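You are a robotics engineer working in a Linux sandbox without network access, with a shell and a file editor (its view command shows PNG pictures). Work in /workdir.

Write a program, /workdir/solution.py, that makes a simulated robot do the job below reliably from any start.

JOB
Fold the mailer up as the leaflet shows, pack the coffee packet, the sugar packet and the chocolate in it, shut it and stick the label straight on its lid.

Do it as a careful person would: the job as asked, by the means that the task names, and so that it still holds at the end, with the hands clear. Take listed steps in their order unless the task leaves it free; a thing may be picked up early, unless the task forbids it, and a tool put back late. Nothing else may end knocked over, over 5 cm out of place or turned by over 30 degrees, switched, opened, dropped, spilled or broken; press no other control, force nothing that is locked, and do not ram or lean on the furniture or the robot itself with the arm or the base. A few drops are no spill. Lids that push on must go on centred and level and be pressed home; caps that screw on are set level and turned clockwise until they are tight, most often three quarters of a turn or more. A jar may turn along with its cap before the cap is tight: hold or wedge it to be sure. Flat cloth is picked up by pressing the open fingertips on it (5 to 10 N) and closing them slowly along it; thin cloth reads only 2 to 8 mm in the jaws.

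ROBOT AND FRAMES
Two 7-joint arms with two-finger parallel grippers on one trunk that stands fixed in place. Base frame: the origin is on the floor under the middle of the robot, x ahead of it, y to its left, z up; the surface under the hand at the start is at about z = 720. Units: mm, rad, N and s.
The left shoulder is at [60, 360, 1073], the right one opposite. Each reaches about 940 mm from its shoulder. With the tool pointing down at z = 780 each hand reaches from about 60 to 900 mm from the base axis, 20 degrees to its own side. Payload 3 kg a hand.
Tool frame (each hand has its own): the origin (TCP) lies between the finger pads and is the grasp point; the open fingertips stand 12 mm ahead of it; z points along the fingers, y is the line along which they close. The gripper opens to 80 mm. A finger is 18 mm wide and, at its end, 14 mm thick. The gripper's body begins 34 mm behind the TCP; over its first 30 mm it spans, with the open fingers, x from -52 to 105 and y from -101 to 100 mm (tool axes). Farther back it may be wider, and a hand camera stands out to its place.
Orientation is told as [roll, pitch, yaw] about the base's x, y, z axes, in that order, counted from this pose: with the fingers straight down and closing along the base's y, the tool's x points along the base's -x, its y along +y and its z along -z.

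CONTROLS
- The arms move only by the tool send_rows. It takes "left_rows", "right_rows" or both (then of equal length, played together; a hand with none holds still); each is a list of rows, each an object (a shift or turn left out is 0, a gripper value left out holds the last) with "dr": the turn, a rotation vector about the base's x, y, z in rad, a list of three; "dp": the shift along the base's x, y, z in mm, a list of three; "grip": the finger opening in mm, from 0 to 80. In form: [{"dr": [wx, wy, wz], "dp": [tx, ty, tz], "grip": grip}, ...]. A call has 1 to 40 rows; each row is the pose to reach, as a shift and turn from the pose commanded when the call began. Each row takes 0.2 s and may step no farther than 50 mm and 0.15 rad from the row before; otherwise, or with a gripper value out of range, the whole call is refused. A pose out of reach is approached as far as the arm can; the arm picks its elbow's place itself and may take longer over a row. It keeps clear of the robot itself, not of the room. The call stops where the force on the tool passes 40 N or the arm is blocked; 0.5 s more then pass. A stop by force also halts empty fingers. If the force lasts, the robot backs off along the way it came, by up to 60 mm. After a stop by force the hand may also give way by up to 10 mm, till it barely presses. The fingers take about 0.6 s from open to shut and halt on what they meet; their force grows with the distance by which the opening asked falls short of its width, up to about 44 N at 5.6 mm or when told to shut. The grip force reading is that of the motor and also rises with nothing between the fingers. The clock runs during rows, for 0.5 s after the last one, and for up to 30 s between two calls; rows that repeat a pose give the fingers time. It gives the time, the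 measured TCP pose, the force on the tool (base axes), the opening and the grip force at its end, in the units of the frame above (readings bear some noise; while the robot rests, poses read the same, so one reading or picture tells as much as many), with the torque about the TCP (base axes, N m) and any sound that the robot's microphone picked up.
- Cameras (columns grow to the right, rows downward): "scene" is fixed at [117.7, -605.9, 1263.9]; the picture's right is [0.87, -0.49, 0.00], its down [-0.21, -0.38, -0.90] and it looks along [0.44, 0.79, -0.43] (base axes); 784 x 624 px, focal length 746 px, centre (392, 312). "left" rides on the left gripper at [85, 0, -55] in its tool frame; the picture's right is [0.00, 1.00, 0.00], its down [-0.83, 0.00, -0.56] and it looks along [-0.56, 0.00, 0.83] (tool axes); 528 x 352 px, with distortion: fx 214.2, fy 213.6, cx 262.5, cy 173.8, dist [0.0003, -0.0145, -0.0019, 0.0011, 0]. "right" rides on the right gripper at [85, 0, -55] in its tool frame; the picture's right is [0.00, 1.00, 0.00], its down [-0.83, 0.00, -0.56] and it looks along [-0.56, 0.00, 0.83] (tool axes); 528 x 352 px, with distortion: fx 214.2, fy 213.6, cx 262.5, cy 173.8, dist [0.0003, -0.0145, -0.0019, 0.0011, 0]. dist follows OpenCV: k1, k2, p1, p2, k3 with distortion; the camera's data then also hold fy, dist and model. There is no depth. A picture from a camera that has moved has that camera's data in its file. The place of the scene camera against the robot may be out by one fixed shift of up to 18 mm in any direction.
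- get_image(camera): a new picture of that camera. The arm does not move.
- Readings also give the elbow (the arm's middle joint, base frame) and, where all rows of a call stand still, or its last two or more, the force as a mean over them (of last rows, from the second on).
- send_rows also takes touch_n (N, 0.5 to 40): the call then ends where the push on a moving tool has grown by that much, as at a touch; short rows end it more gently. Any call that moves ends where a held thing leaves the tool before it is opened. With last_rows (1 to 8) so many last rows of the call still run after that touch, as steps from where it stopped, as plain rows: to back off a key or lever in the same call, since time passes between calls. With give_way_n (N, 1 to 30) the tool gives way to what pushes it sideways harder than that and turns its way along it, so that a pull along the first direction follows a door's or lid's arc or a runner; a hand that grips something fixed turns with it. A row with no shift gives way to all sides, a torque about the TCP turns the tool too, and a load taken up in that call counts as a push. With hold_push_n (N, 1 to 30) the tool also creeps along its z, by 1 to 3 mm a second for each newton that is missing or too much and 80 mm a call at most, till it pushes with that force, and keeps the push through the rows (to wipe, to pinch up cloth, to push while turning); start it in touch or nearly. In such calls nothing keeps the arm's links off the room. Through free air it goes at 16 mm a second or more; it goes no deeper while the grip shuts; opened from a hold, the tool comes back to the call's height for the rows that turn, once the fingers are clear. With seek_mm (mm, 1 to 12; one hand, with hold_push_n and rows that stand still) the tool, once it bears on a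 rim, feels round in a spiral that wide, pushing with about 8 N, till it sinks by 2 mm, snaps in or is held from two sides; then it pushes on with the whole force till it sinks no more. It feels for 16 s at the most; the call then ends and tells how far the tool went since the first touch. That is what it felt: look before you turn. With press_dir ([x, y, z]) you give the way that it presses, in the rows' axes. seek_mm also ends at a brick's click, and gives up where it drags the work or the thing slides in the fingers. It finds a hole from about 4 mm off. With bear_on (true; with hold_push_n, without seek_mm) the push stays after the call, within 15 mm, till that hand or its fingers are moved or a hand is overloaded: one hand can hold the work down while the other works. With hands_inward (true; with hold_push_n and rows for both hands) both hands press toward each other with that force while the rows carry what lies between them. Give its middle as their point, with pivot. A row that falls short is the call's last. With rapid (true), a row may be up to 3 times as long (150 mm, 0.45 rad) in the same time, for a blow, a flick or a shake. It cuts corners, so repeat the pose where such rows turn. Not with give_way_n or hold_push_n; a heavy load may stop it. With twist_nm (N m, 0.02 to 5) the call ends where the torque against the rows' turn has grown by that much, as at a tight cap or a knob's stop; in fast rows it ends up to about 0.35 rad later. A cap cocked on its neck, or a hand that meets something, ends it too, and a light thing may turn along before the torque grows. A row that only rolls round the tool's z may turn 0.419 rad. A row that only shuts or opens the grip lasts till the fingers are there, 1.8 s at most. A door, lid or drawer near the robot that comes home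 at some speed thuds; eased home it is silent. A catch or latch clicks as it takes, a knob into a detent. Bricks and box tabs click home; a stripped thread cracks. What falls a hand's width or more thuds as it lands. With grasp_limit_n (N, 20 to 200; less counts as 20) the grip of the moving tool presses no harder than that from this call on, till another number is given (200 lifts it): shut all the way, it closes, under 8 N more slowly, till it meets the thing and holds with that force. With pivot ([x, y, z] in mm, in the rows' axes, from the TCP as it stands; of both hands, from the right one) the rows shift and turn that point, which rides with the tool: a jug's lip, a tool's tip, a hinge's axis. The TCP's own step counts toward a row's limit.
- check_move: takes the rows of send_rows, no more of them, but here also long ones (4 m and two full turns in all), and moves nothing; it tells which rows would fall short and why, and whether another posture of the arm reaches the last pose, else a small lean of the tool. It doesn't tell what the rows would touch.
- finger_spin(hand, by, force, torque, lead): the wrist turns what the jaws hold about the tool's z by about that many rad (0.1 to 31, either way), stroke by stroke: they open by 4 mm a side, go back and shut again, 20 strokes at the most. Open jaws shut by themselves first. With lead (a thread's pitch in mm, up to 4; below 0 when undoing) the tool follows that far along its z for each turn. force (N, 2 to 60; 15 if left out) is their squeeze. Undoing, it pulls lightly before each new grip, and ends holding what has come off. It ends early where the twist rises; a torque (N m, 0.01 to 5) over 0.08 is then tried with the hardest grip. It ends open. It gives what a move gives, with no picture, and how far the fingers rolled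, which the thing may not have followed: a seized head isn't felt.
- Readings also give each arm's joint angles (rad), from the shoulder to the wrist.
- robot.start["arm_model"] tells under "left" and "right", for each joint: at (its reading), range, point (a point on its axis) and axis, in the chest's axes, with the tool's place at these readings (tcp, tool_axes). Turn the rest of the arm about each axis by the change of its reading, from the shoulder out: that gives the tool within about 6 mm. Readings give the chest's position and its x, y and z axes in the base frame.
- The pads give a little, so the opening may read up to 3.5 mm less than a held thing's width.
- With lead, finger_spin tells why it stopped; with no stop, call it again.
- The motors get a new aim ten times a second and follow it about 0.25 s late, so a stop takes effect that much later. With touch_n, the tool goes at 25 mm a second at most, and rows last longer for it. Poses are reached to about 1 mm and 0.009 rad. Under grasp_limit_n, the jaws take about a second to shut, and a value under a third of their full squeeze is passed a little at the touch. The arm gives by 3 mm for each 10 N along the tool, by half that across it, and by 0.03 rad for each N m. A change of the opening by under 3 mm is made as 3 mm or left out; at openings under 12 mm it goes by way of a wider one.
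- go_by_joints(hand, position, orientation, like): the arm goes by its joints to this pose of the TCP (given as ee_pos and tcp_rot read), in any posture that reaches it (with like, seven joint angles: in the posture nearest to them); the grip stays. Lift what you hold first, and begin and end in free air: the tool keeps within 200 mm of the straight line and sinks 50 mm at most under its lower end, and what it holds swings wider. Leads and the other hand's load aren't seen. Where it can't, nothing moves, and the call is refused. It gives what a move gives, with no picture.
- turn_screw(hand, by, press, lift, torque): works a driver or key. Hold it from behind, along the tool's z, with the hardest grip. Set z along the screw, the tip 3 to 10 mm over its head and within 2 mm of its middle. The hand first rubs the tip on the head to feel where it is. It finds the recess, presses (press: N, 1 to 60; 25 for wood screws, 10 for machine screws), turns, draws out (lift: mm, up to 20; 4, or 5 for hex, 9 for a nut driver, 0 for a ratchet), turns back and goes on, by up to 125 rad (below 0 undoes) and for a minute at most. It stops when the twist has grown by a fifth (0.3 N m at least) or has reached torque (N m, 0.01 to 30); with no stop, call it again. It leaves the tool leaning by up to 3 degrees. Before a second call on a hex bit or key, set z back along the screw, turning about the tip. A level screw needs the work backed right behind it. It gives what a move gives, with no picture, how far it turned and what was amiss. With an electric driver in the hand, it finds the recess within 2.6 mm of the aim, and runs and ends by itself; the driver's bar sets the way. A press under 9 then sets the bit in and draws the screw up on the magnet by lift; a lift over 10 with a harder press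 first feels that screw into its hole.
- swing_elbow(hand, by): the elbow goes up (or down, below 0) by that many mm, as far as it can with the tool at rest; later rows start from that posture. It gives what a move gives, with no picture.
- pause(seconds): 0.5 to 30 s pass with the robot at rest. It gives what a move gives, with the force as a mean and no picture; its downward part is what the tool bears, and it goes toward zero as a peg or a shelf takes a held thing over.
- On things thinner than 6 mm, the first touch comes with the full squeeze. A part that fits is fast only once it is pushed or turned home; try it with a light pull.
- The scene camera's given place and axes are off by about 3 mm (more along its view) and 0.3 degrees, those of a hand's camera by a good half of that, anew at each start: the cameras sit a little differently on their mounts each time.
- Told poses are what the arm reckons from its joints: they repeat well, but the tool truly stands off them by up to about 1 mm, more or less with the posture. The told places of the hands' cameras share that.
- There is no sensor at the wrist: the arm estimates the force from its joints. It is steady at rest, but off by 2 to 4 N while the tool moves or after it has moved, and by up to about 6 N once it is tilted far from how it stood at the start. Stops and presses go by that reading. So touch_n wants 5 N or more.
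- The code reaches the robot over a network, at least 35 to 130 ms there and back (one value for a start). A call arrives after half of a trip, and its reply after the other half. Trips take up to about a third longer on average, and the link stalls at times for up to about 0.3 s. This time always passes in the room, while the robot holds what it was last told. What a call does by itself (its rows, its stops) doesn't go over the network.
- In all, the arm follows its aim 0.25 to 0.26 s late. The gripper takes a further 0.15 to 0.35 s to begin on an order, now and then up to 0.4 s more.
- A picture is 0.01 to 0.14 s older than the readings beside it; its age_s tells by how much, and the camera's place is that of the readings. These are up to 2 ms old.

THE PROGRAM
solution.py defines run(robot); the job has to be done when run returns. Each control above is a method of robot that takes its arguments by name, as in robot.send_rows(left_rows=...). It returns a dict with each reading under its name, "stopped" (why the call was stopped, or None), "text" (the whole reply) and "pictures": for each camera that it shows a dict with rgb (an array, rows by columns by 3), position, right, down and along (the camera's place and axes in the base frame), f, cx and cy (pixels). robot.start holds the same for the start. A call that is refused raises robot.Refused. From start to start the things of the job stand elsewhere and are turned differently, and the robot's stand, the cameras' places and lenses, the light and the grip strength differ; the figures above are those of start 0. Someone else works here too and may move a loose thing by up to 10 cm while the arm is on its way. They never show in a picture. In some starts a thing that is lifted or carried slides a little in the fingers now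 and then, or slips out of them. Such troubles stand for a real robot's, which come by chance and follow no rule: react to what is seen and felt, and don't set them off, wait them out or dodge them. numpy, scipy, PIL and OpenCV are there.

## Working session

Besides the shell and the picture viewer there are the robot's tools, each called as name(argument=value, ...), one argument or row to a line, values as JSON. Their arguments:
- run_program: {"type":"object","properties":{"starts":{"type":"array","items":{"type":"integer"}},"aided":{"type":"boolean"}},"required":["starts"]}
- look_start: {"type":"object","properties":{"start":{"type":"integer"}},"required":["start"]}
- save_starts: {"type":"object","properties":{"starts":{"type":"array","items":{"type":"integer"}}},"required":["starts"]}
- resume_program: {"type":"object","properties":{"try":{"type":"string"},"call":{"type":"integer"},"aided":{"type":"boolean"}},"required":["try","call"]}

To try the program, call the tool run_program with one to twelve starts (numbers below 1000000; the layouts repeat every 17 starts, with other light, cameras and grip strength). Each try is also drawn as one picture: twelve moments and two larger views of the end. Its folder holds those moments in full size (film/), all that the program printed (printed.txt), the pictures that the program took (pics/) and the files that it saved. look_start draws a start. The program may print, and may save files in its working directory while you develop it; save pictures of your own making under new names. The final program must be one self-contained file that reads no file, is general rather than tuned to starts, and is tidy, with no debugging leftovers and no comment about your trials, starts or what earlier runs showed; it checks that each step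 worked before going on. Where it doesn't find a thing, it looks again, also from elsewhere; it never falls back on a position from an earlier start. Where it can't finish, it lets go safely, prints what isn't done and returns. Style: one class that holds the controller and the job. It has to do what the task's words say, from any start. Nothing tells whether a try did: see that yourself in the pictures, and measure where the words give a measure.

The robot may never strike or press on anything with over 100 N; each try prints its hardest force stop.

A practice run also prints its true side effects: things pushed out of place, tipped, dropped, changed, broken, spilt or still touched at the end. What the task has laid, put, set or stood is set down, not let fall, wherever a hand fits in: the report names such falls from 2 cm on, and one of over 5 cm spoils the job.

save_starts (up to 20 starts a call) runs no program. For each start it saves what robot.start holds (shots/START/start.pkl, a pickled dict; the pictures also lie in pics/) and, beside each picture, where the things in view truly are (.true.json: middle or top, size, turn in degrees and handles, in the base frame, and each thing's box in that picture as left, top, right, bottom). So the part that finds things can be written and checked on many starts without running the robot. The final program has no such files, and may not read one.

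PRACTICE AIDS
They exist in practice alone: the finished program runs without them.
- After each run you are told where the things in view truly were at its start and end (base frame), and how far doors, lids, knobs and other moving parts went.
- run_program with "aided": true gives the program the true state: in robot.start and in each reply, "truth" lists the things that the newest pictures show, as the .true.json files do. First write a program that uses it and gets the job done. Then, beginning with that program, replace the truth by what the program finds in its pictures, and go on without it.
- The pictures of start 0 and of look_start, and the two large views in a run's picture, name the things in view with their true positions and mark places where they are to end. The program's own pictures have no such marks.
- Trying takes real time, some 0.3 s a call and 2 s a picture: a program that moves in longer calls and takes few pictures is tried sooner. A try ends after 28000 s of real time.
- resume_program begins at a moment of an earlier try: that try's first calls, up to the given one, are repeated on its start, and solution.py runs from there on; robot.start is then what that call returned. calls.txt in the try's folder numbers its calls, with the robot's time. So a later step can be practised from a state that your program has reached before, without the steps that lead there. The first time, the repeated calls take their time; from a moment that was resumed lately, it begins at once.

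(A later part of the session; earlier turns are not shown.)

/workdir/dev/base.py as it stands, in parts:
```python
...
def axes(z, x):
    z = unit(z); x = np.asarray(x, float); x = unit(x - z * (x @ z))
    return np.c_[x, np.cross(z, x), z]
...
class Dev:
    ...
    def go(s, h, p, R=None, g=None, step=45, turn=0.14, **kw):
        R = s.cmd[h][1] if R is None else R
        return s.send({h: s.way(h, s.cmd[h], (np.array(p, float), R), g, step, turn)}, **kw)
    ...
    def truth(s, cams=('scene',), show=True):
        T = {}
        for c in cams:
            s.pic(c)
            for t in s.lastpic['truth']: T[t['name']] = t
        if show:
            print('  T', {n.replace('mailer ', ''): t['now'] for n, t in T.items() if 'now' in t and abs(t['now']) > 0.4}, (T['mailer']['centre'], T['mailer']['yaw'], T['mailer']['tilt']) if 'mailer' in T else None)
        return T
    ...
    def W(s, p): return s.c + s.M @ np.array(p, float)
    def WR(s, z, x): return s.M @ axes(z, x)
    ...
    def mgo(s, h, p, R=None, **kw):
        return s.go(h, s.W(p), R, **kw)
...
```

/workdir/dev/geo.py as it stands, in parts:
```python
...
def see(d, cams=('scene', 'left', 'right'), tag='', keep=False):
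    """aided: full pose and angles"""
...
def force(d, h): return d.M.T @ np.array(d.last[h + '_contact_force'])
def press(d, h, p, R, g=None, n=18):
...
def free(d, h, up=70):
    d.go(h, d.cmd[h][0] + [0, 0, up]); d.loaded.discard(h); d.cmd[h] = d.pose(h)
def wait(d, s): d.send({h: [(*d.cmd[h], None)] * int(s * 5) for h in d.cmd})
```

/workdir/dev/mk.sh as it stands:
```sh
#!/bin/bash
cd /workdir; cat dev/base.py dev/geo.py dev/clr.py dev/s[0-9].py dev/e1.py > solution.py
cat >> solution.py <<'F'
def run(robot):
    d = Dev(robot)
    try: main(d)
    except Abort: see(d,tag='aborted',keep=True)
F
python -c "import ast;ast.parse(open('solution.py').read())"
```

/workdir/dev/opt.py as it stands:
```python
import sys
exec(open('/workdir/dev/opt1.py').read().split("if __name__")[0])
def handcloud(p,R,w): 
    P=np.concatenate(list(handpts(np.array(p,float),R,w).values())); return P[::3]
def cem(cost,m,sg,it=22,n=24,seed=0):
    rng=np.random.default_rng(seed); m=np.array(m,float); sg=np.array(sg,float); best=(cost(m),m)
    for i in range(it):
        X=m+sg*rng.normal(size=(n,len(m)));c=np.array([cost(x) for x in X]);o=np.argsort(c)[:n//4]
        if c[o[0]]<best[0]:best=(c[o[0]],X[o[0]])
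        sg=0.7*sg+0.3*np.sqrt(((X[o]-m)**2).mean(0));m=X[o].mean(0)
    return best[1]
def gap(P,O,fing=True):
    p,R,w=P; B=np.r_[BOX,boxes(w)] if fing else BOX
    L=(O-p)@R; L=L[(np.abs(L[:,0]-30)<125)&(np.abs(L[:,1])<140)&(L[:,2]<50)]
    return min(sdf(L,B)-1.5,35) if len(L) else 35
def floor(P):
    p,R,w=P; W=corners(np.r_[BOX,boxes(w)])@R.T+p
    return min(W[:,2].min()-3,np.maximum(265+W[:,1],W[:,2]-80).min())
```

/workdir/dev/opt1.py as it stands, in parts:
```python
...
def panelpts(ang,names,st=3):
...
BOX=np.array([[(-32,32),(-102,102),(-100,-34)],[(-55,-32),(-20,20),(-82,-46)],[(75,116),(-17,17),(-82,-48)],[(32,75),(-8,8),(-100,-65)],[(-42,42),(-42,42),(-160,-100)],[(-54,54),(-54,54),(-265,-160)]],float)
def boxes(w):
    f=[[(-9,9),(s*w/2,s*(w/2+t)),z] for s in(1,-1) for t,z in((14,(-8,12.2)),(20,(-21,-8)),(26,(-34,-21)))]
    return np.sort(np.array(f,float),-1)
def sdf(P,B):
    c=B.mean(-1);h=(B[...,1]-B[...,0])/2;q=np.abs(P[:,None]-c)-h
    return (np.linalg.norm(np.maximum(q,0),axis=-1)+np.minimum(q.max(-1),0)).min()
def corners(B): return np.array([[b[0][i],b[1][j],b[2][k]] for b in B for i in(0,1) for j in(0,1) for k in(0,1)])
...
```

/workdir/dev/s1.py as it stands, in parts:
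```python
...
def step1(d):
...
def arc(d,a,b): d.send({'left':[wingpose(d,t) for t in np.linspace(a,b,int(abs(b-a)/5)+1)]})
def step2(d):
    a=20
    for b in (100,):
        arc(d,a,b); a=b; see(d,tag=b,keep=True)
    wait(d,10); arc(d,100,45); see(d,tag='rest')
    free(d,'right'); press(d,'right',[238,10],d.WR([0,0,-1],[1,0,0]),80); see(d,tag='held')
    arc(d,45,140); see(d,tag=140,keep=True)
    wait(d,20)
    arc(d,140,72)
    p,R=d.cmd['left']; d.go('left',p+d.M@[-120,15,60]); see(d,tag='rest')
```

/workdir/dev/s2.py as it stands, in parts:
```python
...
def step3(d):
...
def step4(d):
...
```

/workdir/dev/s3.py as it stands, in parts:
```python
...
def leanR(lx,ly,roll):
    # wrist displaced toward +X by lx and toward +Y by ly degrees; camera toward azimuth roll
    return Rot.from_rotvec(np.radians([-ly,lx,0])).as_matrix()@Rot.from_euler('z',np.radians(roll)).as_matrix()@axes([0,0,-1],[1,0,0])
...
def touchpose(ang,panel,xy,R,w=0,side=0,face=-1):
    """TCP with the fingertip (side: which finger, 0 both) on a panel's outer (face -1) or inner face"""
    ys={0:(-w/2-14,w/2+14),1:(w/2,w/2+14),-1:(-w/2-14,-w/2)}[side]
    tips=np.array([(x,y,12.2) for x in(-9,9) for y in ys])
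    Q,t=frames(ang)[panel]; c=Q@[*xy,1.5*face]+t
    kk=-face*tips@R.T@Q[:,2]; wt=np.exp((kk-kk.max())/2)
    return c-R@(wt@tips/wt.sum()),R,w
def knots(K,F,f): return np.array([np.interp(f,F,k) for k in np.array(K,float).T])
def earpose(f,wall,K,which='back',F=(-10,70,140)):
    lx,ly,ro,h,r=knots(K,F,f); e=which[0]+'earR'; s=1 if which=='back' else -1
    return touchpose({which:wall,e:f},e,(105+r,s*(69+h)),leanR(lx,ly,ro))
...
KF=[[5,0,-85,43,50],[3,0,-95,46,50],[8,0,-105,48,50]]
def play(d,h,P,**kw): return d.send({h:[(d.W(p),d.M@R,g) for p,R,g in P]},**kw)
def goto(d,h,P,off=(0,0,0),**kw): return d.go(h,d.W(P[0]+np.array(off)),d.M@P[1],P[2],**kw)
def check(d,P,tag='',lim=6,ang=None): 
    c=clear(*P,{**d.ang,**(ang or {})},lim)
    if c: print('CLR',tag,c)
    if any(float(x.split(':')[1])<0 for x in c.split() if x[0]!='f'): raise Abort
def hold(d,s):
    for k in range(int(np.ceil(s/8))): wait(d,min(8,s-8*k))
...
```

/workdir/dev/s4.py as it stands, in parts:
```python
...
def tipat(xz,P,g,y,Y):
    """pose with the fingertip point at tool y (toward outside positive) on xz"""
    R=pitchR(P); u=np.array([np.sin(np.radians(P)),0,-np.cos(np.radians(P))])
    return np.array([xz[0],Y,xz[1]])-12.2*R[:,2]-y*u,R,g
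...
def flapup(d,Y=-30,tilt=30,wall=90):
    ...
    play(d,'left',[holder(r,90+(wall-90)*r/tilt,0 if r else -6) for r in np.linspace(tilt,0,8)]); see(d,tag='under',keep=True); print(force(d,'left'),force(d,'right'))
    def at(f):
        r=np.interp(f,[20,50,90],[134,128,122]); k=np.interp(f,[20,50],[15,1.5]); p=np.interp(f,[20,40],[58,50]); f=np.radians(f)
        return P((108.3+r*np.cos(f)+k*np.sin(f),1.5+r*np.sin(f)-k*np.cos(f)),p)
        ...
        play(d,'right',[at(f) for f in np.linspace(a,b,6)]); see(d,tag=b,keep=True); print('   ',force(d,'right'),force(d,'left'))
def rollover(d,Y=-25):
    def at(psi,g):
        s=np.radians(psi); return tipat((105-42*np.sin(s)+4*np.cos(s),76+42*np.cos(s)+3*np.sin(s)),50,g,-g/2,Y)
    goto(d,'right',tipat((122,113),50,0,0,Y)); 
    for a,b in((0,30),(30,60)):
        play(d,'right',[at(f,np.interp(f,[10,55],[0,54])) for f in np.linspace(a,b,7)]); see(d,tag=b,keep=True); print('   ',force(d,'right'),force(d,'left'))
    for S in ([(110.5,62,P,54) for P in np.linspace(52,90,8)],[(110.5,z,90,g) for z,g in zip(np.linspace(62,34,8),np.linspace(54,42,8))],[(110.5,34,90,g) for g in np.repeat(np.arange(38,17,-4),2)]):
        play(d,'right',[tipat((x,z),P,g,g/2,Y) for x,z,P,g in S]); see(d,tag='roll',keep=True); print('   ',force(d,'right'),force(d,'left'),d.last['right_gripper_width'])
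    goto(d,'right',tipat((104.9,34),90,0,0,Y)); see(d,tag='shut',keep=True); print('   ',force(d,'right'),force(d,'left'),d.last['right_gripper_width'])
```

```bash
cd /workdir; cat >> dev/s3.py <<'E'
def wallpose(th,K,F=(55,100,152)):
    lx,ly,ro,h,X=knots(K,F,th)
    return touchpose({'back':th},'back',(X,69+h),leanR(lx,ly,ro))
E
cat > /tmp/o4.py <<'E'
exec(open('/workdir/dev/opt.py').read())
T0=float(sys.argv[1])
ths=np.r_[np.linspace(T0,100,4),118,135,152]
O={t:panelpts({'back':t,'wingL':4},['lid','tuck','wingL','bearL'],6) for t in ths}
Wl={t:panelpts({'back':t},['back'],6) for t in ths}
def K(x): 
    k=x.reshape(3,5).copy(); k[:,3]=np.clip(k[:,3],45,60); k[:,4]=np.clip(k[:,4],-88,-40); return k
def fl(P):
    p,R,w=P; W=corners(np.r_[BOX,boxes(w)])@R.T+p
    return (W[:,2]-np.interp(W[:,0],[-230,-170],[35,3])).min()
def score(x):
    out=[]
    for f in ths:
        P=wallpose(f,K(x),(T0,100,152))
        out.append(min(fl(P),gap(P,O[f],False),gap(P,Wl[f],False),gap(P,O[f])*3+5,35+6*min(0,sdf((Wl[f]-P[0])@P[1],boxes(0))+0.5)))
    return np.array(out)
def cost(x):
    k=K(x); return -min(score(x).min(),14)+0.02*np.abs(np.diff(k[:,:3],axis=0)).sum()+0.02*np.hypot(k[:,0],k[:,1]).sum()
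for x0 in eval(sys.argv[2]):
    x=cem(cost,np.ravel([list(k)+[58,-85] for k in x0]),[10,10,20,3,5]*3,it=25); print(K(x).round().astype(int).tolist(),score(x),flush=True)
E
S="[[(-50,50,-45),(-30,30,-45),(-20,0,-45)],[(-50,50,135),(-30,30,135),(-20,0,135)],[(-40,60,90),(-20,40,90),(0,10,90)],[(-60,40,0),(-40,30,0),(-20,0,0)]]"
(timeout 550 python /tmp/o4.py 58 "$S" > /tmp/a.txt &
timeout 550 python /tmp/o4.py 72 "$S" > /tmp/b.txt; wait); cat /tmp/a.txt /tmp/b.txt
```

```text
[[-38, 65, -81, 60, -88], [-41, 79, -49, 49, -87], [-18, 8, -30, 58, -78]] [-14.5 -13.5 -10.4 -14.6  10.9   8.5   5.8]
[[-30, 46, 98, 58, -82], [-26, 51, 100, 59, -86], [-14, 18, 127, 56, -71]] [-16.4 -12.7  -9.2 -12.3   5.4  11.9  21.8]
[[-21, 48, 93, 54, -72], [-21, 53, 105, 60, -88], [-6, 35, 93, 58, -81]] [-16.4 -13.3 -10.7 -13.1  -1.4   7.1   9.5]
[[-53, 60, -30, 60, -88], [-33, 48, -59, 59, -88], [-23, 52, -13, 59, -75]] [-18.6  -7.8  -1.    6.6   8.8  -2.6 -17.5]
[[-30, 75, -68, 60, -88], [-20, 59, -63, 57, -88], [-18, 23, -56, 60, -85]] [ 1.6  8.7 17.3 18.4 17.6 17.8 10.2]
[[-4, 51, 97, 60, -88], [-20, 33, 94, 60, -88], [-14, 29, 102, 60, -79]] [-6.7 -1.8  1.3  4.8 18.4 23.9  8.2]
[[1, 51, 91, 60, -75], [-7, 27, 89, 60, -82], [-8, 26, 102, 59, -86]] [-5.6 -5.7 -3.3 -2.1 19.5 30.8 16.7]
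[[-48, 62, -44, 60, -88], [-15, 55, -53, 52, -84], [-22, 22, -12, 57, -66]] [-0.7  0.5  1.   5.8  9.4 13.8 18.9]
```

```bash
cd /workdir; grep -l "back=9[0-9]" runs/*/printed.txt | tr '\n' ' '; for f in $(grep -l "back=14[2-9]\|'back': 14[2-9]" runs/*/printed.txt); do echo; echo $f; grep -v "^press\|^  at" $f | cut -c1-170 | tail -9; done
```

```text
runs/041_start7/printed.txt runs/042_start7/printed.txt 
```

```bash
cd /workdir; grep -n "back.\{1,9\}14[2-9]\|back.\{1,9\}9[12]\b" runs/0[0-3]*/printed.txt | cut -c1-260 | head -12
```

```text
runs/031_start7/printed.txt:4:155 85.0 {'left lid wing': 22.3, 'lid': 34.4, 'right back ear': -12.9, 'left back ear': -12.9, 'back wall': 142.6} [-1.4  5.9  4.6]
runs/031_start7/printed.txt:5:165 86.9 {'left lid wing': 11.9, 'lid': 49.7, 'right back ear': -18.6, 'left back ear': -18.6, 'back wall': 144.8} [-0.6  5.   6.7]
runs/031_start7/printed.txt:8:rest 123.3 {'right back ear': -9.2, 'left back ear': -9.2, 'left lid wing': 16.9, 'lid': 29.2, 'back wall': 92.4} [-0.4  1.7  0.7]
```

```bash
cd /workdir; cat runs/031_start7/printed.txt | cut -c1-200; cat > dev/e1.py <<'E'
def main(d):
    see(d); d.loaded.add('left')
    P=lambda f: earpose(f,90,KF,'front')
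    goto(d,'right',P(65),(20,0,70)); goto(d,'right',P(65))
    for peak,t in((140,0),(140,30),(140,60),(110,30),(150,0),(150,10)):
        play(d,'right',[P(f) for f in np.linspace(65,peak,6)]); hold(d,t); a=d.truth(['right'],False).get('mailer right front ear',{}).get('now')
        play(d,'right',[P(f) for f in np.linspace(peak,65,6)]); print(peak,t,a,d.truth(['right'],False)['mailer right front ear']['now'])
    goto(d,'right',P(65),(20,0,70))
    RH=d.WR([0,0,-1],[1,0,0])
    d.mgo('right',[200,0,330],d.WR([0,0,-1],[0,-1,0])); d.mgo('right',[50,200,330]); 
    def tip(t): t=np.radians(t); return np.array([50,69+273*np.cos(t)+9,273*np.sin(t)-14+12]),axes([0,0,-1],[0,-1,0]),0
    d.mgo('right',tip(60)[0])
    for peak,t in((90,0),(97,0),(97,20),(102,20)):
        play(d,'right',[tip(f) for f in np.linspace(60,peak,8)]); hold(d,t); see(d,tag=peak,keep=True)
        play(d,'right',[tip(f) for f in np.linspace(peak,60,8)]); see(d,tag='rest',keep=True)
E
dev/mk.sh
```

```text
in 75.1 {'left lid wing': 22.4, 'lid': 2.8, 'back wall': 82.5} [-2.   2.3  2.9]
120 79.9 {'left lid wing': 22.3, 'lid': 4.4, 'back wall': 121.7} [-2.1  3.6  0.6]
140 82.7 {'left lid wing': 22.3, 'lid': 12.0, 'right back ear': -3.2, 'left back ear': -3.2, 'back wall': 137.6} [0.2 4.1 3.4]
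155 85.0 {'left lid wing': 22.3, 'lid': 34.4, 'right back ear': -12.9, 'left back ear': -12.9, 'back wall': 142.6} [-1.4  5.9  4.6]
165 86.9 {'left lid wing': 11.9, 'lid': 49.7, 'right back ear': -18.6, 'left back ear': -18.6, 'back wall': 144.8} [-0.6  5.   6.7]
172 88.8 {'left lid wing': 11.2, 'lid': 49.8, 'right back ear': -21.5, 'tuck flap': -2.3, 'left back ear': -21.5} [-2.6 -5.2 10.5]
held 119.5 {'left lid wing': 11.1, 'lid': 49.8, 'right back ear': -21.3, 'tuck flap': -2.8, 'left back ear': -21.3} [-2.7 -4.5 11.4]
rest 123.3 {'right back ear': -9.2, 'left back ear': -9.2, 'left lid wing': 16.9, 'lid': 29.2, 'back wall': 92.4} [-0.4  1.7  0.7]
```

resume_program(
  try="042_start7",
  call=148,
  aided=true,
)

```text
start 7: the program ran to its end; ended at 454 s after 89 calls; force stops 0; side effects: parcel front is still touched; picture: runs/045_start7/film.png
truly, at the start (base frame, mm): mailer middle [485.0, -36.0, 721.0], turned -91.0 degrees; coffee packet middle [521.0, 327.0, 738.0], turned -94.0 degrees; mailer inside top [489.0, -36.0, 723.0], turned -91.0 degrees; sugar packet middle [608.0, 315.0, 737.0], turned -99.0 degrees; chocolate middle [695.0, 304.0, 736.0], turned -95.0 degrees; label middle [667.0, -465.0, 795.0], turned -89.0 degrees; order board middle [615.0, 315.0, 735.0], turned -97.0 degrees; mailer right outer wall middle [482.0, -181.0, 721.0], turned to 0.0 degrees (shut 90.0, open 0.0); mailer left inner wall middle [490.0, 188.0, 721.0], turned to 0.0 degrees (shut 90.0, open 0.0); mailer right wall top middle [481.0, -221.0, 721.0], turned to 0.0 degrees (shut 90.0, open 0.0); mailer right back ear middle [587.0, -175.0, 721.0], turned to 0.0 degrees (shut 90.0, open 0.0); mailer left wall top middle [490.0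, 149.0, 721.0], turned to 0.0 degrees (shut 90.0, open 0.0); mailer right inner wall middle [480.0, -260.0, 721.0], turned to 0.0 degrees (shut 90.0, open 0.0); mailer right front ear middle [378.0, -170.0, 721.0], turned to -0.0 degrees (shut 90.0, open 0.0); mailer back wall middle [591.0, -38.0, 721.0], turned to -0.0 degrees (shut 90.0, open 0.0); mailer left outer wall middle [489.0, 109.0, 721.0], turned to 0.0 degrees (shut 90.0, open 0.0)
truly, at the end (base frame, mm): mailer middle [441.0, -37.0, 721.0], turned -90.0 degrees; mailer inside top [445.0, -37.0, 723.0], turned -90.0 degrees; sugar packet middle [608.0, 315.0, 737.0], turned -99.0 degrees; chocolate middle [695.0, 304.0, 736.0], turned -95.0 degrees; label middle [667.0, -465.0, 795.0], turned -89.0 degrees; mailer front wall middle [372.0, -37.0, 758.0], turned to 89.9 degrees (shut 90.0, open 0.0); mailer left front ear middle [371.0, 99.0, 757.0], turned to 0.3 degrees (shut 90.0, open 0.0); mailer left outer wall middle [440.0, 108.0, 722.0], turned to 0.3 degrees (shut 90.0, open 0.0); mailer tuck flap middle [551.0, -36.0, 959.0], turned to 1.5 degrees (shut 90.0, open 0.0); mailer left wall top middle [440.0, 148.0, 722.0], turned to 0.1 degrees (shut 90.0, open 0.0); mailer back wall middle [517.0, -37.0, 758.0], turned to 79.1 degrees (shut 90.0, open 0.0); mailer left back ear middle [516.0, 100.0, 756.0], turned to 0.0 degrees (shut 90.0, open 0.0); mailer lid middle [535.0, -37.0, 860.0], turned to 1.1 degrees (shut 90.0, open 0.0); mailer right lid wing middle [536.0, -161.0, 861.0], turned to -0.2 degrees (shut 90.0, open 0.0); mailer right front ear middle [403.0, -143.0, 757.0], turned to 87.9 degrees (shut 90.0, open 0.0); mailer left inner wall middle [440.0, 187.0, 722.0], turned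 to -0.0 degrees (shut 90.0, open 0.0)
truly, parts that move: mailer right outer wall turns from 90 (shut) to 0 (open) degrees: 0 at the start, 0 to 0 on the way, 0 at the end; mailer left inner wall turns from 90 (shut) to 0 (open) degrees: 0 at the start, 0 to 0 on the way, -0 at the end; mailer right wall top turns from 90 (shut) to 0 (open) degrees: 0 at the start, -0.1 to 0 on the way, -0.1 at the end; mailer right back ear turns from 90 (shut) to 0 (open) degrees: 0 at the start, 0 to 80.6 on the way, 80.6 at the end; mailer left wall top turns from 90 (shut) to 0 (open) degrees: 0 at the start, 0 to 0.1 on the way, 0.1 at the end; mailer right inner wall turns from 90 (shut) to 0 (open) degrees: 0 at the start, 0 to 0.1 on the way, 0.1 at the end; mailer right front ear turns from 90 (shut) to 0 (open) degrees: -0 at the start, -0 to 147.4 on the way, 87.9 at the end; mailer back wall turns from 90 (shut) to 0 (open) degrees: -0 at the start, -0 to 92 on the way, 79.1 at the end
 t219 [442.  -37.  719.7] [  0.3  -0.  -89.4] front=89 back=68 fearR=82 bearR=81
140 0 137.5 82.4
140 30 137.6 82.4
140 60 137.6 82.4
110 30 108.2 82.4
150 0 146.8 84.2
150 10 147.3 88.0
90 t392 [440.8 -37.1 719.5] [  0.    0.  -89.8] front=90 back=90 fearR=88 bearR~81 wingL=8
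rest t394 [440.9 -36.5 720.4] [ -0.   -0.4 -89.6] front=90 back=79 fearR=88 bearR~81 wingL~8
97 t397 [440.8 -37.1 720.1] [  0.4   0.2 -89.8] front=90 back=92 fearR=88 bearR~81 lid=7 wingL=8
rest t399 [440.8 -37.1 719.5] [  0.    0.  -89.8] front=90 back=79 fearR=88 bearR~81 wingL~8
97 t424 [440.  -37.1 719.9] [  0.4  -0.2 -90. ] front=90 back=92 fearR=88 bearR~81 lid=7 wingL=8
rest t426 [440.8 -37.1 720.1] [  0.4  -0.2 -89.8] front=90 back=79 fearR=88 bearR~81 wingL~8
102 t451 [440.  -37.1 722.5] [  1.7   0.  -90. ] front=92 back=92 fearR~88 bearR~81 lid=12 tuck=2 wingL=8
rest t454 [440.8 -37.1 719.9] [  0.4  -0.2 -89.8] front=90 back=79 fearR=88 bearR~81 wingL~8
```

```bash
cd /workdir; cat > dev/e1.py <<'E'
def main(d):
    see(d); d.loaded.add('left')
    d.go('right',d.cmd['right'][0]+[0,0,70]); d.mgo('right',[280,60,320]); d.mgo('right',[300,-30,200])
    flapup(d); rollover(d)
E
dev/mk.sh; tail -4 runs/045_start7/calls.txt
```

```text
234 453.8 s send_rows
235 453.9 s get_image
236 453.9 s get_image
237 454.0 s get_image
```

resume_program(
  try="045_start7",
  call=234,
  aided=true,
)

```text
start 7: the program ran to its end; ended at 483 s after 45 calls; force stops 1, the hardest at 49 N; side effects: parcel front is still touched; parcel right inner is still touched; picture: runs/046_start7/film.png
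truly, at the start (base frame, mm): mailer middle [485.0, -36.0, 721.0], turned -91.0 degrees; coffee packet middle [521.0, 327.0, 738.0], turned -94.0 degrees; mailer inside top [489.0, -36.0, 723.0], turned -91.0 degrees; sugar packet middle [608.0, 315.0, 737.0], turned -99.0 degrees; chocolate middle [695.0, 304.0, 736.0], turned -95.0 degrees; label middle [667.0, -465.0, 795.0], turned -89.0 degrees; order board middle [615.0, 315.0, 735.0], turned -97.0 degrees; mailer right outer wall middle [482.0, -181.0, 721.0], turned to 0.0 degrees (shut 90.0, open 0.0); mailer left inner wall middle [490.0, 188.0, 721.0], turned to 0.0 degrees (shut 90.0, open 0.0); mailer right wall top middle [481.0, -221.0, 721.0], turned to 0.0 degrees (shut 90.0, open 0.0); mailer right back ear middle [587.0, -175.0, 721.0], turned to 0.0 degrees (shut 90.0, open 0.0); mailer left wall top middle [490.0, 149.0, 721.0], turned to 0.0 degrees (shut 90.0, open 0.0); mailer right inner wall middle [480.0, -260.0, 721.0], turned to 0.0 degrees (shut 90.0, open 0.0); mailer right front ear middle [378.0, -170.0, 721.0], turned to -0.0 degrees (shut 90.0, open 0.0); mailer back wall middle [591.0, -38.0, 721.0], turned to -0.0 degrees (shut 90.0, open 0.0); mailer left outer wall middle [489.0, 109.0, 721.0], turned to 0.0 degrees (shut 90.0, open 0.0)
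truly, at the end (base frame, mm): mailer middle [443.0, -36.0, 721.0], turned -89.0 degrees; mailer inside top [447.0, -36.0, 723.0], turned -89.0 degrees; chocolate middle [695.0, 304.0, 736.0], turned -95.0 degrees; label middle [667.0, -465.0, 795.0], turned -89.0 degrees; mailer right inner wall middle [444.0, -107.0, 802.0], turned to 81.9 degrees (shut 90.0, open 0.0); mailer right wall top middle [445.0, -143.0, 798.0], turned to 7.3 degrees (shut 90.0, open 0.0); mailer right front ear middle [407.0, -141.0, 757.0], turned to 89.7 degrees (shut 90.0, open 0.0); mailer right outer wall middle [445.0, -144.0, 758.0], turned to 90.1 degrees (shut 90.0, open 0.0); mailer front wall middle [373.0, -37.0, 758.0], turned to 88.8 degrees (shut 90.0, open 0.0); mailer left front ear middle [371.0, 99.0, 757.0], turned to 0.3 degrees (shut 90.0, open 0.0); mailer right back ear middle [499.0, -139.0, 766.0], turned to 90.7 degrees (shut 90.0, open 0.0); mailer left outer wall middle [441.0, 109.0, 722.0], turned to 0.1 degrees (shut 90.0, open 0.0); mailer left wall top middle [440.0, 149.0, 722.0], turned to 0.1 degrees (shut 90.0, open 0.0); mailer back wall middle [527.0, -34.0, 755.0], turned to 66.4 degrees (shut 90.0, open 0.0); mailer right lid wing middle [571.0, -158.0, 851.0], turned to -0.2 degrees (shut 90.0, open 0.0); mailer left back ear middle [524.0, 102.0, 754.0], turned to 0.0 degrees (shut 90.0, open 0.0)
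truly, parts that move: mailer right outer wall turns from 90 (shut) to 0 (open) degrees: 0 at the start, 0 to 90.3 on the way, 90.1 at the end; mailer left inner wall turns from 90 (shut) to 0 (open) degrees: 0 at the start, 0 to 0 on the way, -0 at the end; mailer right wall top turns from 90 (shut) to 0 (open) degrees: 0 at the start, -0.2 to 25.8 on the way, 7.3 at the end; mailer right back ear turns from 90 (shut) to 0 (open) degrees: 0 at the start, 0 to 94.5 on the way, 90.7 at the end; mailer left wall top turns from 90 (shut) to 0 (open) degrees: 0 at the start, 0 to 0.1 on the way, 0.1 at the end; mailer right inner wall turns from 90 (shut) to 0 (open) degrees: 0 at the start, -0.1 to 82.4 on the way, 81.9 at the end; mailer right front ear turns from 90 (shut) to 0 (open) degrees: -0 at the start, -0 to 147.4 on the way, 89.7 at the end; mailer back wall turns from 90 (shut) to 0 (open) degrees: -0 at the start, -0 to 92 on the way, 66.4 at the end
 t454 [440.8 -37.1 719.5] [  0.    0.  -89.8] front=90 back=79 fearR=88 wingL=8
tilted t461 [451.3 -37.1 754.7] [-29.5   0.1 -89.3] front=90 back=66 fearR=88 wingL=8 bearR=80
[262.3 -18.6  52. ]
in t465 [451.3 -34.6 754.7] [-29.5  -0.  -89.5] front=90 back=66 fearR=88 wingL=8 bearR=80
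under t468 [443.8 -36.6 720.1] [  0.3  -0.2 -88.7] front=89 back=66 fearR=88 wingL=8 bearR=80 topR=6 innerR=5 outerR=10
[-0.7  2.  14. ] [ 0.1 -4.1 -1.1]
45 t470 [443.2 -36.6 720.1] [  0.3  -0.2 -88.7] front=89 back=66 fearR=88 wingL=8 bearR=80 topR=18 innerR=13 outerR=31
    [ 0.7 -2.1  0.5] [-2.   1.1 16. ]
70 t472 [443.  -36.8 720.1] [  0.3  -0.2 -88.9] front=89 back=66 fearR=88 wingL~8 bearR=80 topR=13 innerR=8 outerR=61
    [ 0.1 -2.4 -1.1] [-1.4  1.4 14.4]
88 t474 [443.  -37.  720.1] [  0.3  -0.2 -89. ] front=89 back=66 fearR=89 wingL~8 bearR=85 topR=12 innerR=7 outerR=80
    [ 1.5 -2.4 -1.4] [-1.9  0.4 16.5]
30 t477 [443.  -37.  719.7] [  0.3   0.  -89. ] front=89 back=66 fearR=90 wingL~8 bearR=93 topR=21 innerR=15 outerR=90
    [ 0.8 -2.4  1.7] [-2.2  0.5 16.4]
60 t479 [442.8 -37.  719.9] [  0.3  -0.2 -89.2] front=89 back=66 fearR=90 wingL~8 bearR=94 topR=25 innerR=37 outerR=90
    [-0.5 -1.5  5.3] [-1.8  0.8 14.1]
STOP stopped in row 7 (right hand): the force on the tool passed its limit at 49 N (the readings are from after the stop); the commanded pose is now the measured one
aborted t483 [443.  -36.  719.7] [  0.    0.2 -89. ] front=89 back=66 fearR=90 wingL~8 bearR=91 topR=7 innerR=82 outerR=90
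```

```bash
cd /workdir; python - <<'E'
s=open('/workdir/dev/s4.py').read()
a=s.index("    def at(f):"); b=s.index('def rollover')
s=s[:a]+'''def flapat(f,Y=-30):
    r=np.interp(f,[20,50,90],[134,128,122]); k=np.interp(f,[20,50],[15,1.5]); p=np.interp(f,[20,40],[58,50]); f=np.radians(f)
    return tipat((108.3+r*np.cos(f)+k*np.sin(f),1.5+r*np.sin(f)-k*np.cos(f)),p,0,-14,Y)
def flaparc(d,a,b): play(d,'right',[flapat(f) for f in np.linspace(a,b,int(abs(b-a)/6)+2)])
def restore(d):
    def tip(t): t=np.radians(t); return np.array([50,69+273*np.cos(t)+9,273*np.sin(t)-14+12]),axes([0,0,-1],[0,-1,0]),0
    goto(d,'right',tip(55),(220,-120,60)); goto(d,'right',tip(55),(200,0,50)); goto(d,'right',tip(55))
    play(d,'right',[tip(f) for f in list(np.linspace(55,94,9))+[94]*3+[88,82,76,70]]); goto(d,'right',tip(70),(0,0,50)); goto(d,'right',tip(70),(220,-80,50)); see(d,tag='restored',keep=True)
'''+s[b:]
open('/workdir/dev/s4.py','w').write(s)
E
cat > dev/e1.py <<'E'
def main(d):
    see(d); d.loaded.add('left')
    d.go('right',d.cmd['right'][0]+[0,0,70]); d.mgo('right',[280,60,320]); d.mgo('right',[300,-30,200])
    flapup(d); flaparc(d,24,98); hold(d,3); see(d,tag='up',keep=True); flaparc(d,98,35); goto(d,'right',flapat(35),(70,0,30)); see(d,tag='rest',keep=True)
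    goto(d,'right',flapat(35),(70,0,150)); restore(d)
    goto(d,'right',flapat(35),(70,0,150)); goto(d,'right',flapat(35),(60,0,20));  goto(d,'right',flapat(35)); flaparc(d,35,88); see(d,tag='up',keep=True)
    rollover(d)
E
dev/mk.sh
```

```text
(no output)
```

resume_program(
  try="045_start7",
  call=234,
  aided=true,
)

```text
start 7: the program ran to its end; ended at 516 s after 72 calls; force stops 0; side effects: parcel front is still touched; parcel right side is still touched; parcel right inner is still touched; parcel right roll is still touched; picture: runs/047_start7/film.png
truly, at the start (base frame, mm): mailer middle [485.0, -36.0, 721.0], turned -91.0 degrees; coffee packet middle [521.0, 327.0, 738.0], turned -94.0 degrees; mailer inside top [489.0, -36.0, 723.0], turned -91.0 degrees; sugar packet middle [608.0, 315.0, 737.0], turned -99.0 degrees; chocolate middle [695.0, 304.0, 736.0], turned -95.0 degrees; label middle [667.0, -465.0, 795.0], turned -89.0 degrees; order board middle [615.0, 315.0, 735.0], turned -97.0 degrees; mailer right outer wall middle [482.0, -181.0, 721.0], turned to 0.0 degrees (shut 90.0, open 0.0); mailer left inner wall middle [490.0, 188.0, 721.0], turned to 0.0 degrees (shut 90.0, open 0.0); mailer right wall top middle [481.0, -221.0, 721.0], turned to 0.0 degrees (shut 90.0, open 0.0); mailer right back ear middle [587.0, -175.0, 721.0], turned to 0.0 degrees (shut 90.0, open 0.0); mailer left wall top middle [490.0, 149.0, 721.0], turned to 0.0 degrees (shut 90.0, open 0.0); mailer right inner wall middle [480.0, -260.0, 721.0], turned to 0.0 degrees (shut 90.0, open 0.0); mailer right front ear middle [378.0, -170.0, 721.0], turned to -0.0 degrees (shut 90.0, open 0.0); mailer back wall middle [591.0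, -38.0, 721.0], turned to -0.0 degrees (shut 90.0, open 0.0); mailer left outer wall middle [489.0, 109.0, 721.0], turned to 0.0 degrees (shut 90.0, open 0.0)
truly, at the end (base frame, mm): mailer middle [442.0, -42.0, 721.0], turned -90.0 degrees; mailer inside top [446.0, -42.0, 723.0], turned -90.0 degrees; label middle [667.0, -465.0, 795.0], turned -89.0 degrees; mailer right front ear middle [404.0, -147.0, 757.0], turned to 89.6 degrees (shut 90.0, open 0.0); mailer right inner wall middle [443.0, -135.0, 765.0], turned to 115.9 degrees (shut 90.0, open 0.0); mailer right outer wall middle [443.0, -150.0, 758.0], turned to 89.6 degrees (shut 90.0, open 0.0); mailer right wall top middle [443.0, -148.0, 797.0], turned to 47.9 degrees (shut 90.0, open 0.0); mailer front wall middle [373.0, -42.0, 758.0], turned to 88.7 degrees (shut 90.0, open 0.0); mailer left front ear middle [373.0, 94.0, 757.0], turned to 0.3 degrees (shut 90.0, open 0.0); mailer right back ear middle [486.0, -147.0, 761.0], turned to 89.5 degrees (shut 90.0, open 0.0); mailer left outer wall middle [442.0, 103.0, 722.0], turned to 0.1 degrees (shut 90.0, open 0.0); mailer back wall middle [517.0, -42.0, 758.0], turned to 81.5 degrees (shut 90.0, open 0.0); mailer right lid wing middle [532.0, -166.0, 862.0], turned to -0.2 degrees (shut 90.0, open 0.0); mailer left back ear middle [516.0, 95.0, 756.0], turned to 0.0 degrees (shut 90.0, open 0.0); mailer lid middle [531.0, -42.0, 861.0], turned to 0.8 degrees (shut 90.0, open 0.0); mailer left lid wing middle [527.0, 83.0, 862.0], turned to 7.9 degrees (shut 90.0, open 0.0)
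truly, parts that move: mailer right outer wall turns from 90 (shut) to 0 (open) degrees: 0 at the start, 0 to 90.3 on the way, 89.6 at the end; mailer left inner wall turns from 90 (shut) to 0 (open) degrees: 0 at the start, 0 to 0 on the way, -0 at the end; mailer right wall top turns from 90 (shut) to 0 (open) degrees: 0 at the start, -0.1 to 49.8 on the way, 47.9 at the end; mailer right back ear turns from 90 (shut) to 0 (open) degrees: 0 at the start, 0 to 94.8 on the way, 89.5 at the end; mailer left wall top turns from 90 (shut) to 0 (open) degrees: 0 at the start, 0 to 0.1 on the way, 0.1 at the end; mailer right inner wall turns from 90 (shut) to 0 (open) degrees: 0 at the start, -0.1 to 115.9 on the way, 115.9 at the end; mailer right front ear turns from 90 (shut) to 0 (open) degrees: -0 at the start, -0 to 90 on the way, 89.6 at the end; mailer back wall turns from 90 (shut) to 0 (open) degrees: -0 at the start, -0 to 81.5 on the way, 81.5 at the end
 t454 [440.8 -37.1 719.9] [  0.4  -0.2 -89.8] front=90 back=79 fearR=88
tilted t461 [450.9 -36.5 755. ] [-30.1  -0.1 -89.5] front=90 back=66 fearR=88 bearR=80 wingL=8
[261.6 -19.8  53.6]
in t466 [451.3 -34.2 754.7] [-29.5  -0.  -89.5] front=90 back=65 fearR=88 bearR=80 wingL=8
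under t468 [443.8 -36.5 720.1] [  0.3  -0.2 -88.7] front=89 back=66 fearR=88 bearR=80 topR=6 innerR=6 wingL=8 outerR=10
[-2.9  1.4 14.5] [-0.3 -3.  -0.4]
up t475 [443.8 -36.6 719.9] [  0.3  -0.2 -88.7] front=89 back=66 fearR=90 bearR=92 topR=14 innerR=8 wingL=8 outerR=90
rest t479 [443.2 -36.6 719.9] [  0.3  -0.2 -88.7] front=89 back=66 fearR=88 bearR=81 topR=7 innerR=3 wingL~8 outerR=47
restored t493 [443.  -37.  719.9] [  0.3  -0.2 -89.1] front=89 back=80 fearR=88 bearR=81 topR~7 innerR~3 wingL=8 outerR=45
up t499 [442.8 -37.  720.1] [  0.3  -0.2 -89.2] front=89 back=78 fearR=89 bearR=88 topR=9 innerR=4 wingL~8 outerR=83
30 t502 [442.8 -37.2 719.9] [  0.3  -0.2 -89.2] front=89 back=78 fearR=90 bearR=91 topR=21 innerR=14 wingL~8 outerR=90
    [-0.4 -3.6  2.6] [-2.7  0.6 15.6]
60 t504 [442.8 -37.2 719.5] [  0.    0.  -89.2] front=89 back=78 fearR=90 bearR=94 topR=45 innerR=16 wingL~8 outerR=90
    [ 0.1 -1.8  2.3] [-2.6  0.8 15.8]
roll t509 [443.  -37.2 720.1] [  0.3  -0.2 -89.4] front=89 back=78 fearR=90 bearR=94 topR=50 innerR=59 wingL~8 outerR=90
    [-1.  -0.8  1.8] [-3.2  0.8 15.1] 54.0
roll t511 [443.  -37.4 719.5] [  0.    0.  -89.5] front=89 back=79 fearR=90 bearR=92 topR=38 innerR=101 wingL~8 outerR=90
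    [ 1.9 -2.  14.2] [-1.6  2.  10.9] 42.7
roll t514 [443.  -37.6 719.5] [  0.    0.  -89.5] front=89 back=81 fearR=90 bearR=90 topR=42 innerR=115 wingL~8 outerR=90
    [-8.6  1.1 16.4] [-1.1  1.4 14.7] 26.6
shut t516 [442.2 -42.  719.5] [  0.    0.  -89.8] front=89 back=81 fearR=90 bearR=90 topR=48 innerR=116 wingL=8 outerR=90
    [-14.7  -1.3  14.9] [ 7.3  1.1 11.7] 22.1
```

```bash
cd /workdir; python - <<'E'
s=open('/workdir/dev/s3.py').read()
s=s[:s.index('def wallpose')]+'''def lidbend(th): return np.interp(th,[55,70,135,148],[0,3,6,22])
def wallpose(th,K,F=(50,100,148)):
    lx,ly,ro,h,X=knots(K,F,th)
    return touchpose({'back':th,'lid':lidbend(th)},'lid',(X,69+h),leanR(lx,ly,ro))
'''
open('/workdir/dev/s3.py','w').write(s)
E
cat > /tmp/o4.py <<'E'
exec(open('/workdir/dev/opt.py').read())
ths=[48,62,80,100,118,135,148]
A=lambda t:{'back':t,'wingL':4,'lid':lidbend(t),'bearL':np.interp(t,[135,148],[0,-22])}
O={t:panelpts(A(t),['back','tuck','wingL','bearL'],6) for t in ths}
Wl={t:panelpts(A(t),['lid'],6) for t in ths}
def K(x): 
    k=x.reshape(3,5).copy(); k[:,3]=np.clip(k[:,3],88,[170,130,88]); k[:,4]=np.clip(k[:,4],-80,-20); return k
def fl(P):
    p,R,w=P; W=corners(np.r_[BOX,boxes(w)])@R.T+p
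    return (W[:,2]-np.interp(np.maximum(-W[:,0],W[:,1]-130),[170,230],[3,35])).min()
def score(x):
    out=[]
    for f in ths:
        P=wallpose(f,K(x))
        out.append(min(fl(P),gap(P,O[f],False),gap(P,Wl[f],False),gap(P,O[f])*3+5,35+6*min(0,sdf((Wl[f]-P[0])@P[1],boxes(0))+0.5)))
    return np.array(out)
def cost(x):
    k=K(x); return -min(score(x).min(),12)+0.02*np.abs(np.diff(k[:,:3],axis=0)).sum()+0.02*np.hypot(k[:,0],k[:,1]).sum()+0.02*k[0,3]
for x0 in eval(sys.argv[1]):
    x=cem(cost,np.ravel([list(k)+[h,-70] for k,h in zip(x0,(160,110,88))]),[10,10,20,10,5]*3,it=30); print(K(x).round().astype(int).tolist(),score(x),flush=True)
E
(timeout 570 python /tmp/o4.py "[[(-50,70,-45),(-30,40,-45),(-20,0,-45)],[(-50,60,135),(-30,40,135),(-20,0,135)],[(-70,50,170),(-50,30,170),(-30,0,170)]]" > /tmp/a.txt &
timeout 570 python /tmp/o4.py "[[(-20,80,90),(-10,40,90),(0,10,90)],[(-80,40,0),(-50,30,0),(-20,0,0)],[(-30,80,-90),(-20,50,-90),(0,10,-90)]]" > /tmp/b.txt; wait); cat /tmp/a.txt /tmp/b.txt
```

```text
[[-43, 79, -87, 170, -79], [-21, 64, -94, 101, -74], [-15, 26, -68, 88, -55]] [13.4 13.7 14.5 26.9 22.6 24.6 21.4]
[[-9, 83, 124, 170, -80], [-9, 49, 102, 108, -79], [-6, 19, 82, 88, -78]] [ 6.1 12.7 13.4 20.4 29.7 19.5 16. ]
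[[-49, 76, 276, 170, -76], [-18, 71, 206, 130, -80], [-8, 15, 201, 88, -58]] [11.4 19.  24.4 34.9 35.  19.4 22.3]
[[-1, 84, 90, 170, -65], [-1, 39, 88, 120, -68], [-1, 10, 86, 88, -57]] [ 5.1 10.9 15.6 19.  28.4 31.8 16.9]
[[-55, 70, 97, 170, -80], [-39, 65, 60, 120, -80], [-19, 1, 41, 88, -52]] [ 9.5 12.5 16.7  9.4 15.8 27.3 18.6]
[[-38, 79, -88, 170, -80], [-19, 53, -105, 100, -71], [-8, 20, -109, 88, -31]] [12.8 13.3 12.  15.5 21.8 15.4 22.4]
```

```bash
cd /workdir; python - <<'E'
s=open('/workdir/dev/s1.py').read()
s=s.replace("""    arc(d,45,140); see(d,tag=140,keep=True)
    wait(d,20)
    arc(d,140,72)
""","""    arc(d,45,137); see(d,tag=137,keep=True)
    free(d,'right',120); see(d,tag='alone')
    P=lambda t: touchpose({'back':t},'back',(20,69+55),leanR(0,18,90),60)
    check(d,P(125),'press',12); goto(d,'right',P(125),(130,30,90)); goto(d,'right',P(125),(0,15,60)); goto(d,'right',P(125))
    for t in (140,147,152,156):
        goto(d,'right',P(t),step=2); see(d,tag=t,keep=True); print(force(d,'right'))
        if d.ang['back']>=148: break
    d.loaded.add('right'); hold(d,15); see(d,tag='held',keep=True); goto(d,'right',P(125),step=4); d.loaded.discard('right'); goto(d,'right',P(125),(0,15,60)); goto(d,'right',P(125),(190,0,70)); see(d,tag='alone')
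    press(d,'right',[238,10],d.WR([0,0,-1],[1,0,0]),80)
    arc(d,137,72)
""")
open('/workdir/dev/s1.py','w').write(s)
E
cat > dev/e1.py <<'E'
def main(d):
    step1(d); step2(d); step3(d); step4(d)
E
dev/mk.sh
```

```text
(no output)
```

run_program(
  starts=[7],
  aided=true,
)

```text
start 7: the program ran to its end; ended at 164 s after 135 calls; force stops 0; side effects: parcel front is still touched; picture: runs/048_start7/film.png
truly, at the start (base frame, mm): mailer middle [485.0, -36.0, 721.0], turned -91.0 degrees; coffee packet middle [521.0, 327.0, 738.0], turned -94.0 degrees; mailer inside top [489.0, -36.0, 723.0], turned -91.0 degrees; sugar packet middle [608.0, 315.0, 737.0], turned -99.0 degrees; chocolate middle [695.0, 304.0, 736.0], turned -95.0 degrees; label middle [667.0, -465.0, 795.0], turned -89.0 degrees; order board middle [615.0, 315.0, 735.0], turned -97.0 degrees; mailer right outer wall middle [482.0, -181.0, 721.0], turned to 0.0 degrees (shut 90.0, open 0.0); mailer left inner wall middle [490.0, 188.0, 721.0], turned to 0.0 degrees (shut 90.0, open 0.0); mailer right wall top middle [481.0, -221.0, 721.0], turned to 0.0 degrees (shut 90.0, open 0.0); mailer right back ear middle [587.0, -175.0, 721.0], turned to 0.0 degrees (shut 90.0, open 0.0); mailer left wall top middle [490.0, 149.0, 721.0], turned to 0.0 degrees (shut 90.0, open 0.0); mailer right inner wall middle [480.0, -260.0, 721.0], turned to 0.0 degrees (shut 90.0, open 0.0); mailer right front ear middle [378.0, -170.0, 721.0], turned to -0.0 degrees (shut 90.0, open 0.0); mailer back wall middle [591.0, -38.0, 721.0], turned to -0.0 degrees (shut 90.0, open 0.0); mailer left outer wall middle [489.0, 109.0, 721.0], turned to 0.0 degrees (shut 90.0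, open 0.0)
truly, at the end (base frame, mm): mailer middle [440.0, -32.0, 722.0], turned -90.0 degrees; coffee packet middle [521.0, 327.0, 738.0], turned -94.0 degrees; mailer inside top [444.0, -32.0, 723.0], turned -90.0 degrees; sugar packet middle [608.0, 315.0, 737.0], turned -99.0 degrees; label middle [667.0, -465.0, 795.0], turned -89.0 degrees; mailer front wall middle [371.0, -32.0, 758.0], turned to 89.1 degrees (shut 90.0, open 0.0); mailer left front ear middle [371.0, 104.0, 757.0], turned to -0.0 degrees (shut 90.0, open 0.0); mailer left outer wall middle [440.0, 113.0, 722.0], turned to 0.6 degrees (shut 90.0, open 0.0); mailer left wall top middle [440.0, 153.0, 722.0], turned to 0.1 degrees (shut 90.0, open 0.0); mailer back wall middle [522.0, -32.0, 756.0], turned to 69.5 degrees (shut 90.0, open 0.0); mailer left back ear middle [526.0, 104.0, 753.0], turned to -8.8 degrees (shut 90.0, open 0.0); mailer right front ear middle [372.0, -169.0, 758.0], turned to 1.1 degrees (shut 90.0, open 0.0); mailer left lid wing middle [556.0, 93.0, 855.0], turned to 7.9 degrees (shut 90.0, open 0.0); mailer lid middle [559.0, -32.0, 853.0], turned to -0.4 degrees (shut 90.0, open 0.0); mailer right outer wall middle [441.0, -177.0, 722.0], turned to 0.0 degrees (shut 90.0, open 0.0); mailer right back ear middle [528.0, -168.0, 753.0], turned to -10.5 degrees (shut 90.0, open 0.0)
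truly, parts that move: mailer right outer wall turns from 90 (shut) to 0 (open) degrees: 0 at the start, 0 to 0.4 on the way, 0 at the end; mailer left inner wall turns from 90 (shut) to 0 (open) degrees: 0 at the start, 0 to 0 on the way, -0 at the end; mailer right wall top turns from 90 (shut) to 0 (open) degrees: 0 at the start, 0 to 0.1 on the way, -0 at the end; mailer right back ear turns from 90 (shut) to 0 (open) degrees: 0 at the start, -44.4 to 0.1 on the way, -10.5 at the end; mailer left wall top turns from 90 (shut) to 0 (open) degrees: 0 at the start, 0 to 0.1 on the way, 0.1 at the end; mailer right inner wall turns from 90 (shut) to 0 (open) degrees: 0 at the start, 0 to 0 on the way, 0 at the end; mailer right front ear turns from 90 (shut) to 0 (open) degrees: -0 at the start, -0 to 3.1 on the way, 1.1 at the end; mailer back wall turns from 90 (shut) to 0 (open) degrees: -0 at the start, -1.3 to 151.9 on the way, 69.5 at the end
  at [485.3 -36.1] -91.4 z 721.0 tilt 0 {}
edge 340.5
  at [425.  -36.3] -90.0 z 722.0 tilt 0 {}
  at [433.7 -36. ] -89.7 z 722.0 tilt 0 {}
seesaw t35 [425.3 -35.9 756.6] [ 22.    0.  -89.8] front=-6
let go t42 [426.8 -36.5 749.6] [ 15.1   3.1 -89.1] fearR=3 wingL=2
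press [ 5.3 -3.  20.1] [ 0.   0.8 17.2] 2
held t48 [424.8 -37.  719.5] [  0.    0.  -90.2] back=18 wingL=20 lid=9
100 t53 [424.8 -37.  719.5] [  0.    0.  -90.2] back=99 wingL=10 lid=7
rest t67 [424.8 -37.  719.5] [  0.    0.  -90.2] back=51 wingL=8
press [ 0.  -4.9 18. ] [238.3  11.   15.1] 2
held t76 [423.  -37.9 720.2] [ -0.4  -0.1 -90. ] back=51 wingL=8
137 t81 [423.3 -37.9 719.8] [ -0.2  -0.2 -90.2] back=136 bearR=-2 bearL=-2 wingL=10 lid=10
alone t82 [423.  -37.6 719.5] [  0.    0.  -89.5] back=137 bearR=-3 bearL=-3 wingL=10 lid=8
CLR press f+/back:11.3 f-/back:11.3
140 t90 [421.  -37.  719.5] [  0.    0.  -88.4] back=137 bearR=-4 bearL=-4 wingL=9 lid=5
[-0.5  1.8  2.6]
147 t91 [417.2 -36.  719.5] [  0.    0.  -88.6] back=141 bearR=-9 bearL=-9 wingL=8 lid=2
[ 2.4  3.2 10.5]
152 t93 [417.2 -36.  719.5] [  0.    0.  -88.6] back=145 bearR=-18 bearL=-18 wingL=8 lid=2
[-0.6  5.3 20.1]
156 t95 [417.2 -36.  719.5] [  0.    0.  -88.6] back=150 bearR=-29 bearL=-29 wingL=8 lid=2
[-0.4  9.2 28.2]
held t111 [417.  -36.  719.5] [  0.    0.  -88.5] back=152 bearR=-44 bearL=-40 wingL=8 lid=2
alone t116 [414.9 -36.7 719.8] [  0.4  -0.1 -87.6] back=137 bearR=-24 bearL=-21 wingL=8 lid=2
press [ 3.  -4.  16.7] [239.   10.   15.3] 1
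rest t129 [409.2 -35.1 720.2] [ -0.4  -0.1 -84.8] back=92 bearR=-24 bearL=-21 wingL=8 lid=2
tipped t148 [479.  -28.2 796.9] [-72.5  -0.2 -84.4] back~92 bearR=-10 bearL~-21 wingL~8 lid~2
 left t 155.2 p [-67.2  13.8 178.5] F [-0.7  1.2 -0.1] w 2.9 q -1.0 -0.5 1.9 2.5 0.6 0.4 -1.1
pinched t155 [478.  -29.7 796. ] [-71.8  -0.3 -84.4] back=72 bearR~-10 bearL=-8 wingL~8 lid~2
down t160 [432.3 -32.8 728. ] [ -6.2  -0.2 -84.3] back=69 bearR~-10 bearL=-8 wingL=8 front=82
[0.7 1.8 1.4]
[-1.6 -0.6  1.6] [-68.3 -69.2  44.9]
set t162 [440.7 -32.4 722.5] [ -1.7   0.  -89.7] back=70 bearR=-10 bearL=-9 wingL=8 front=87
[-1.   0.2  1.9]
```

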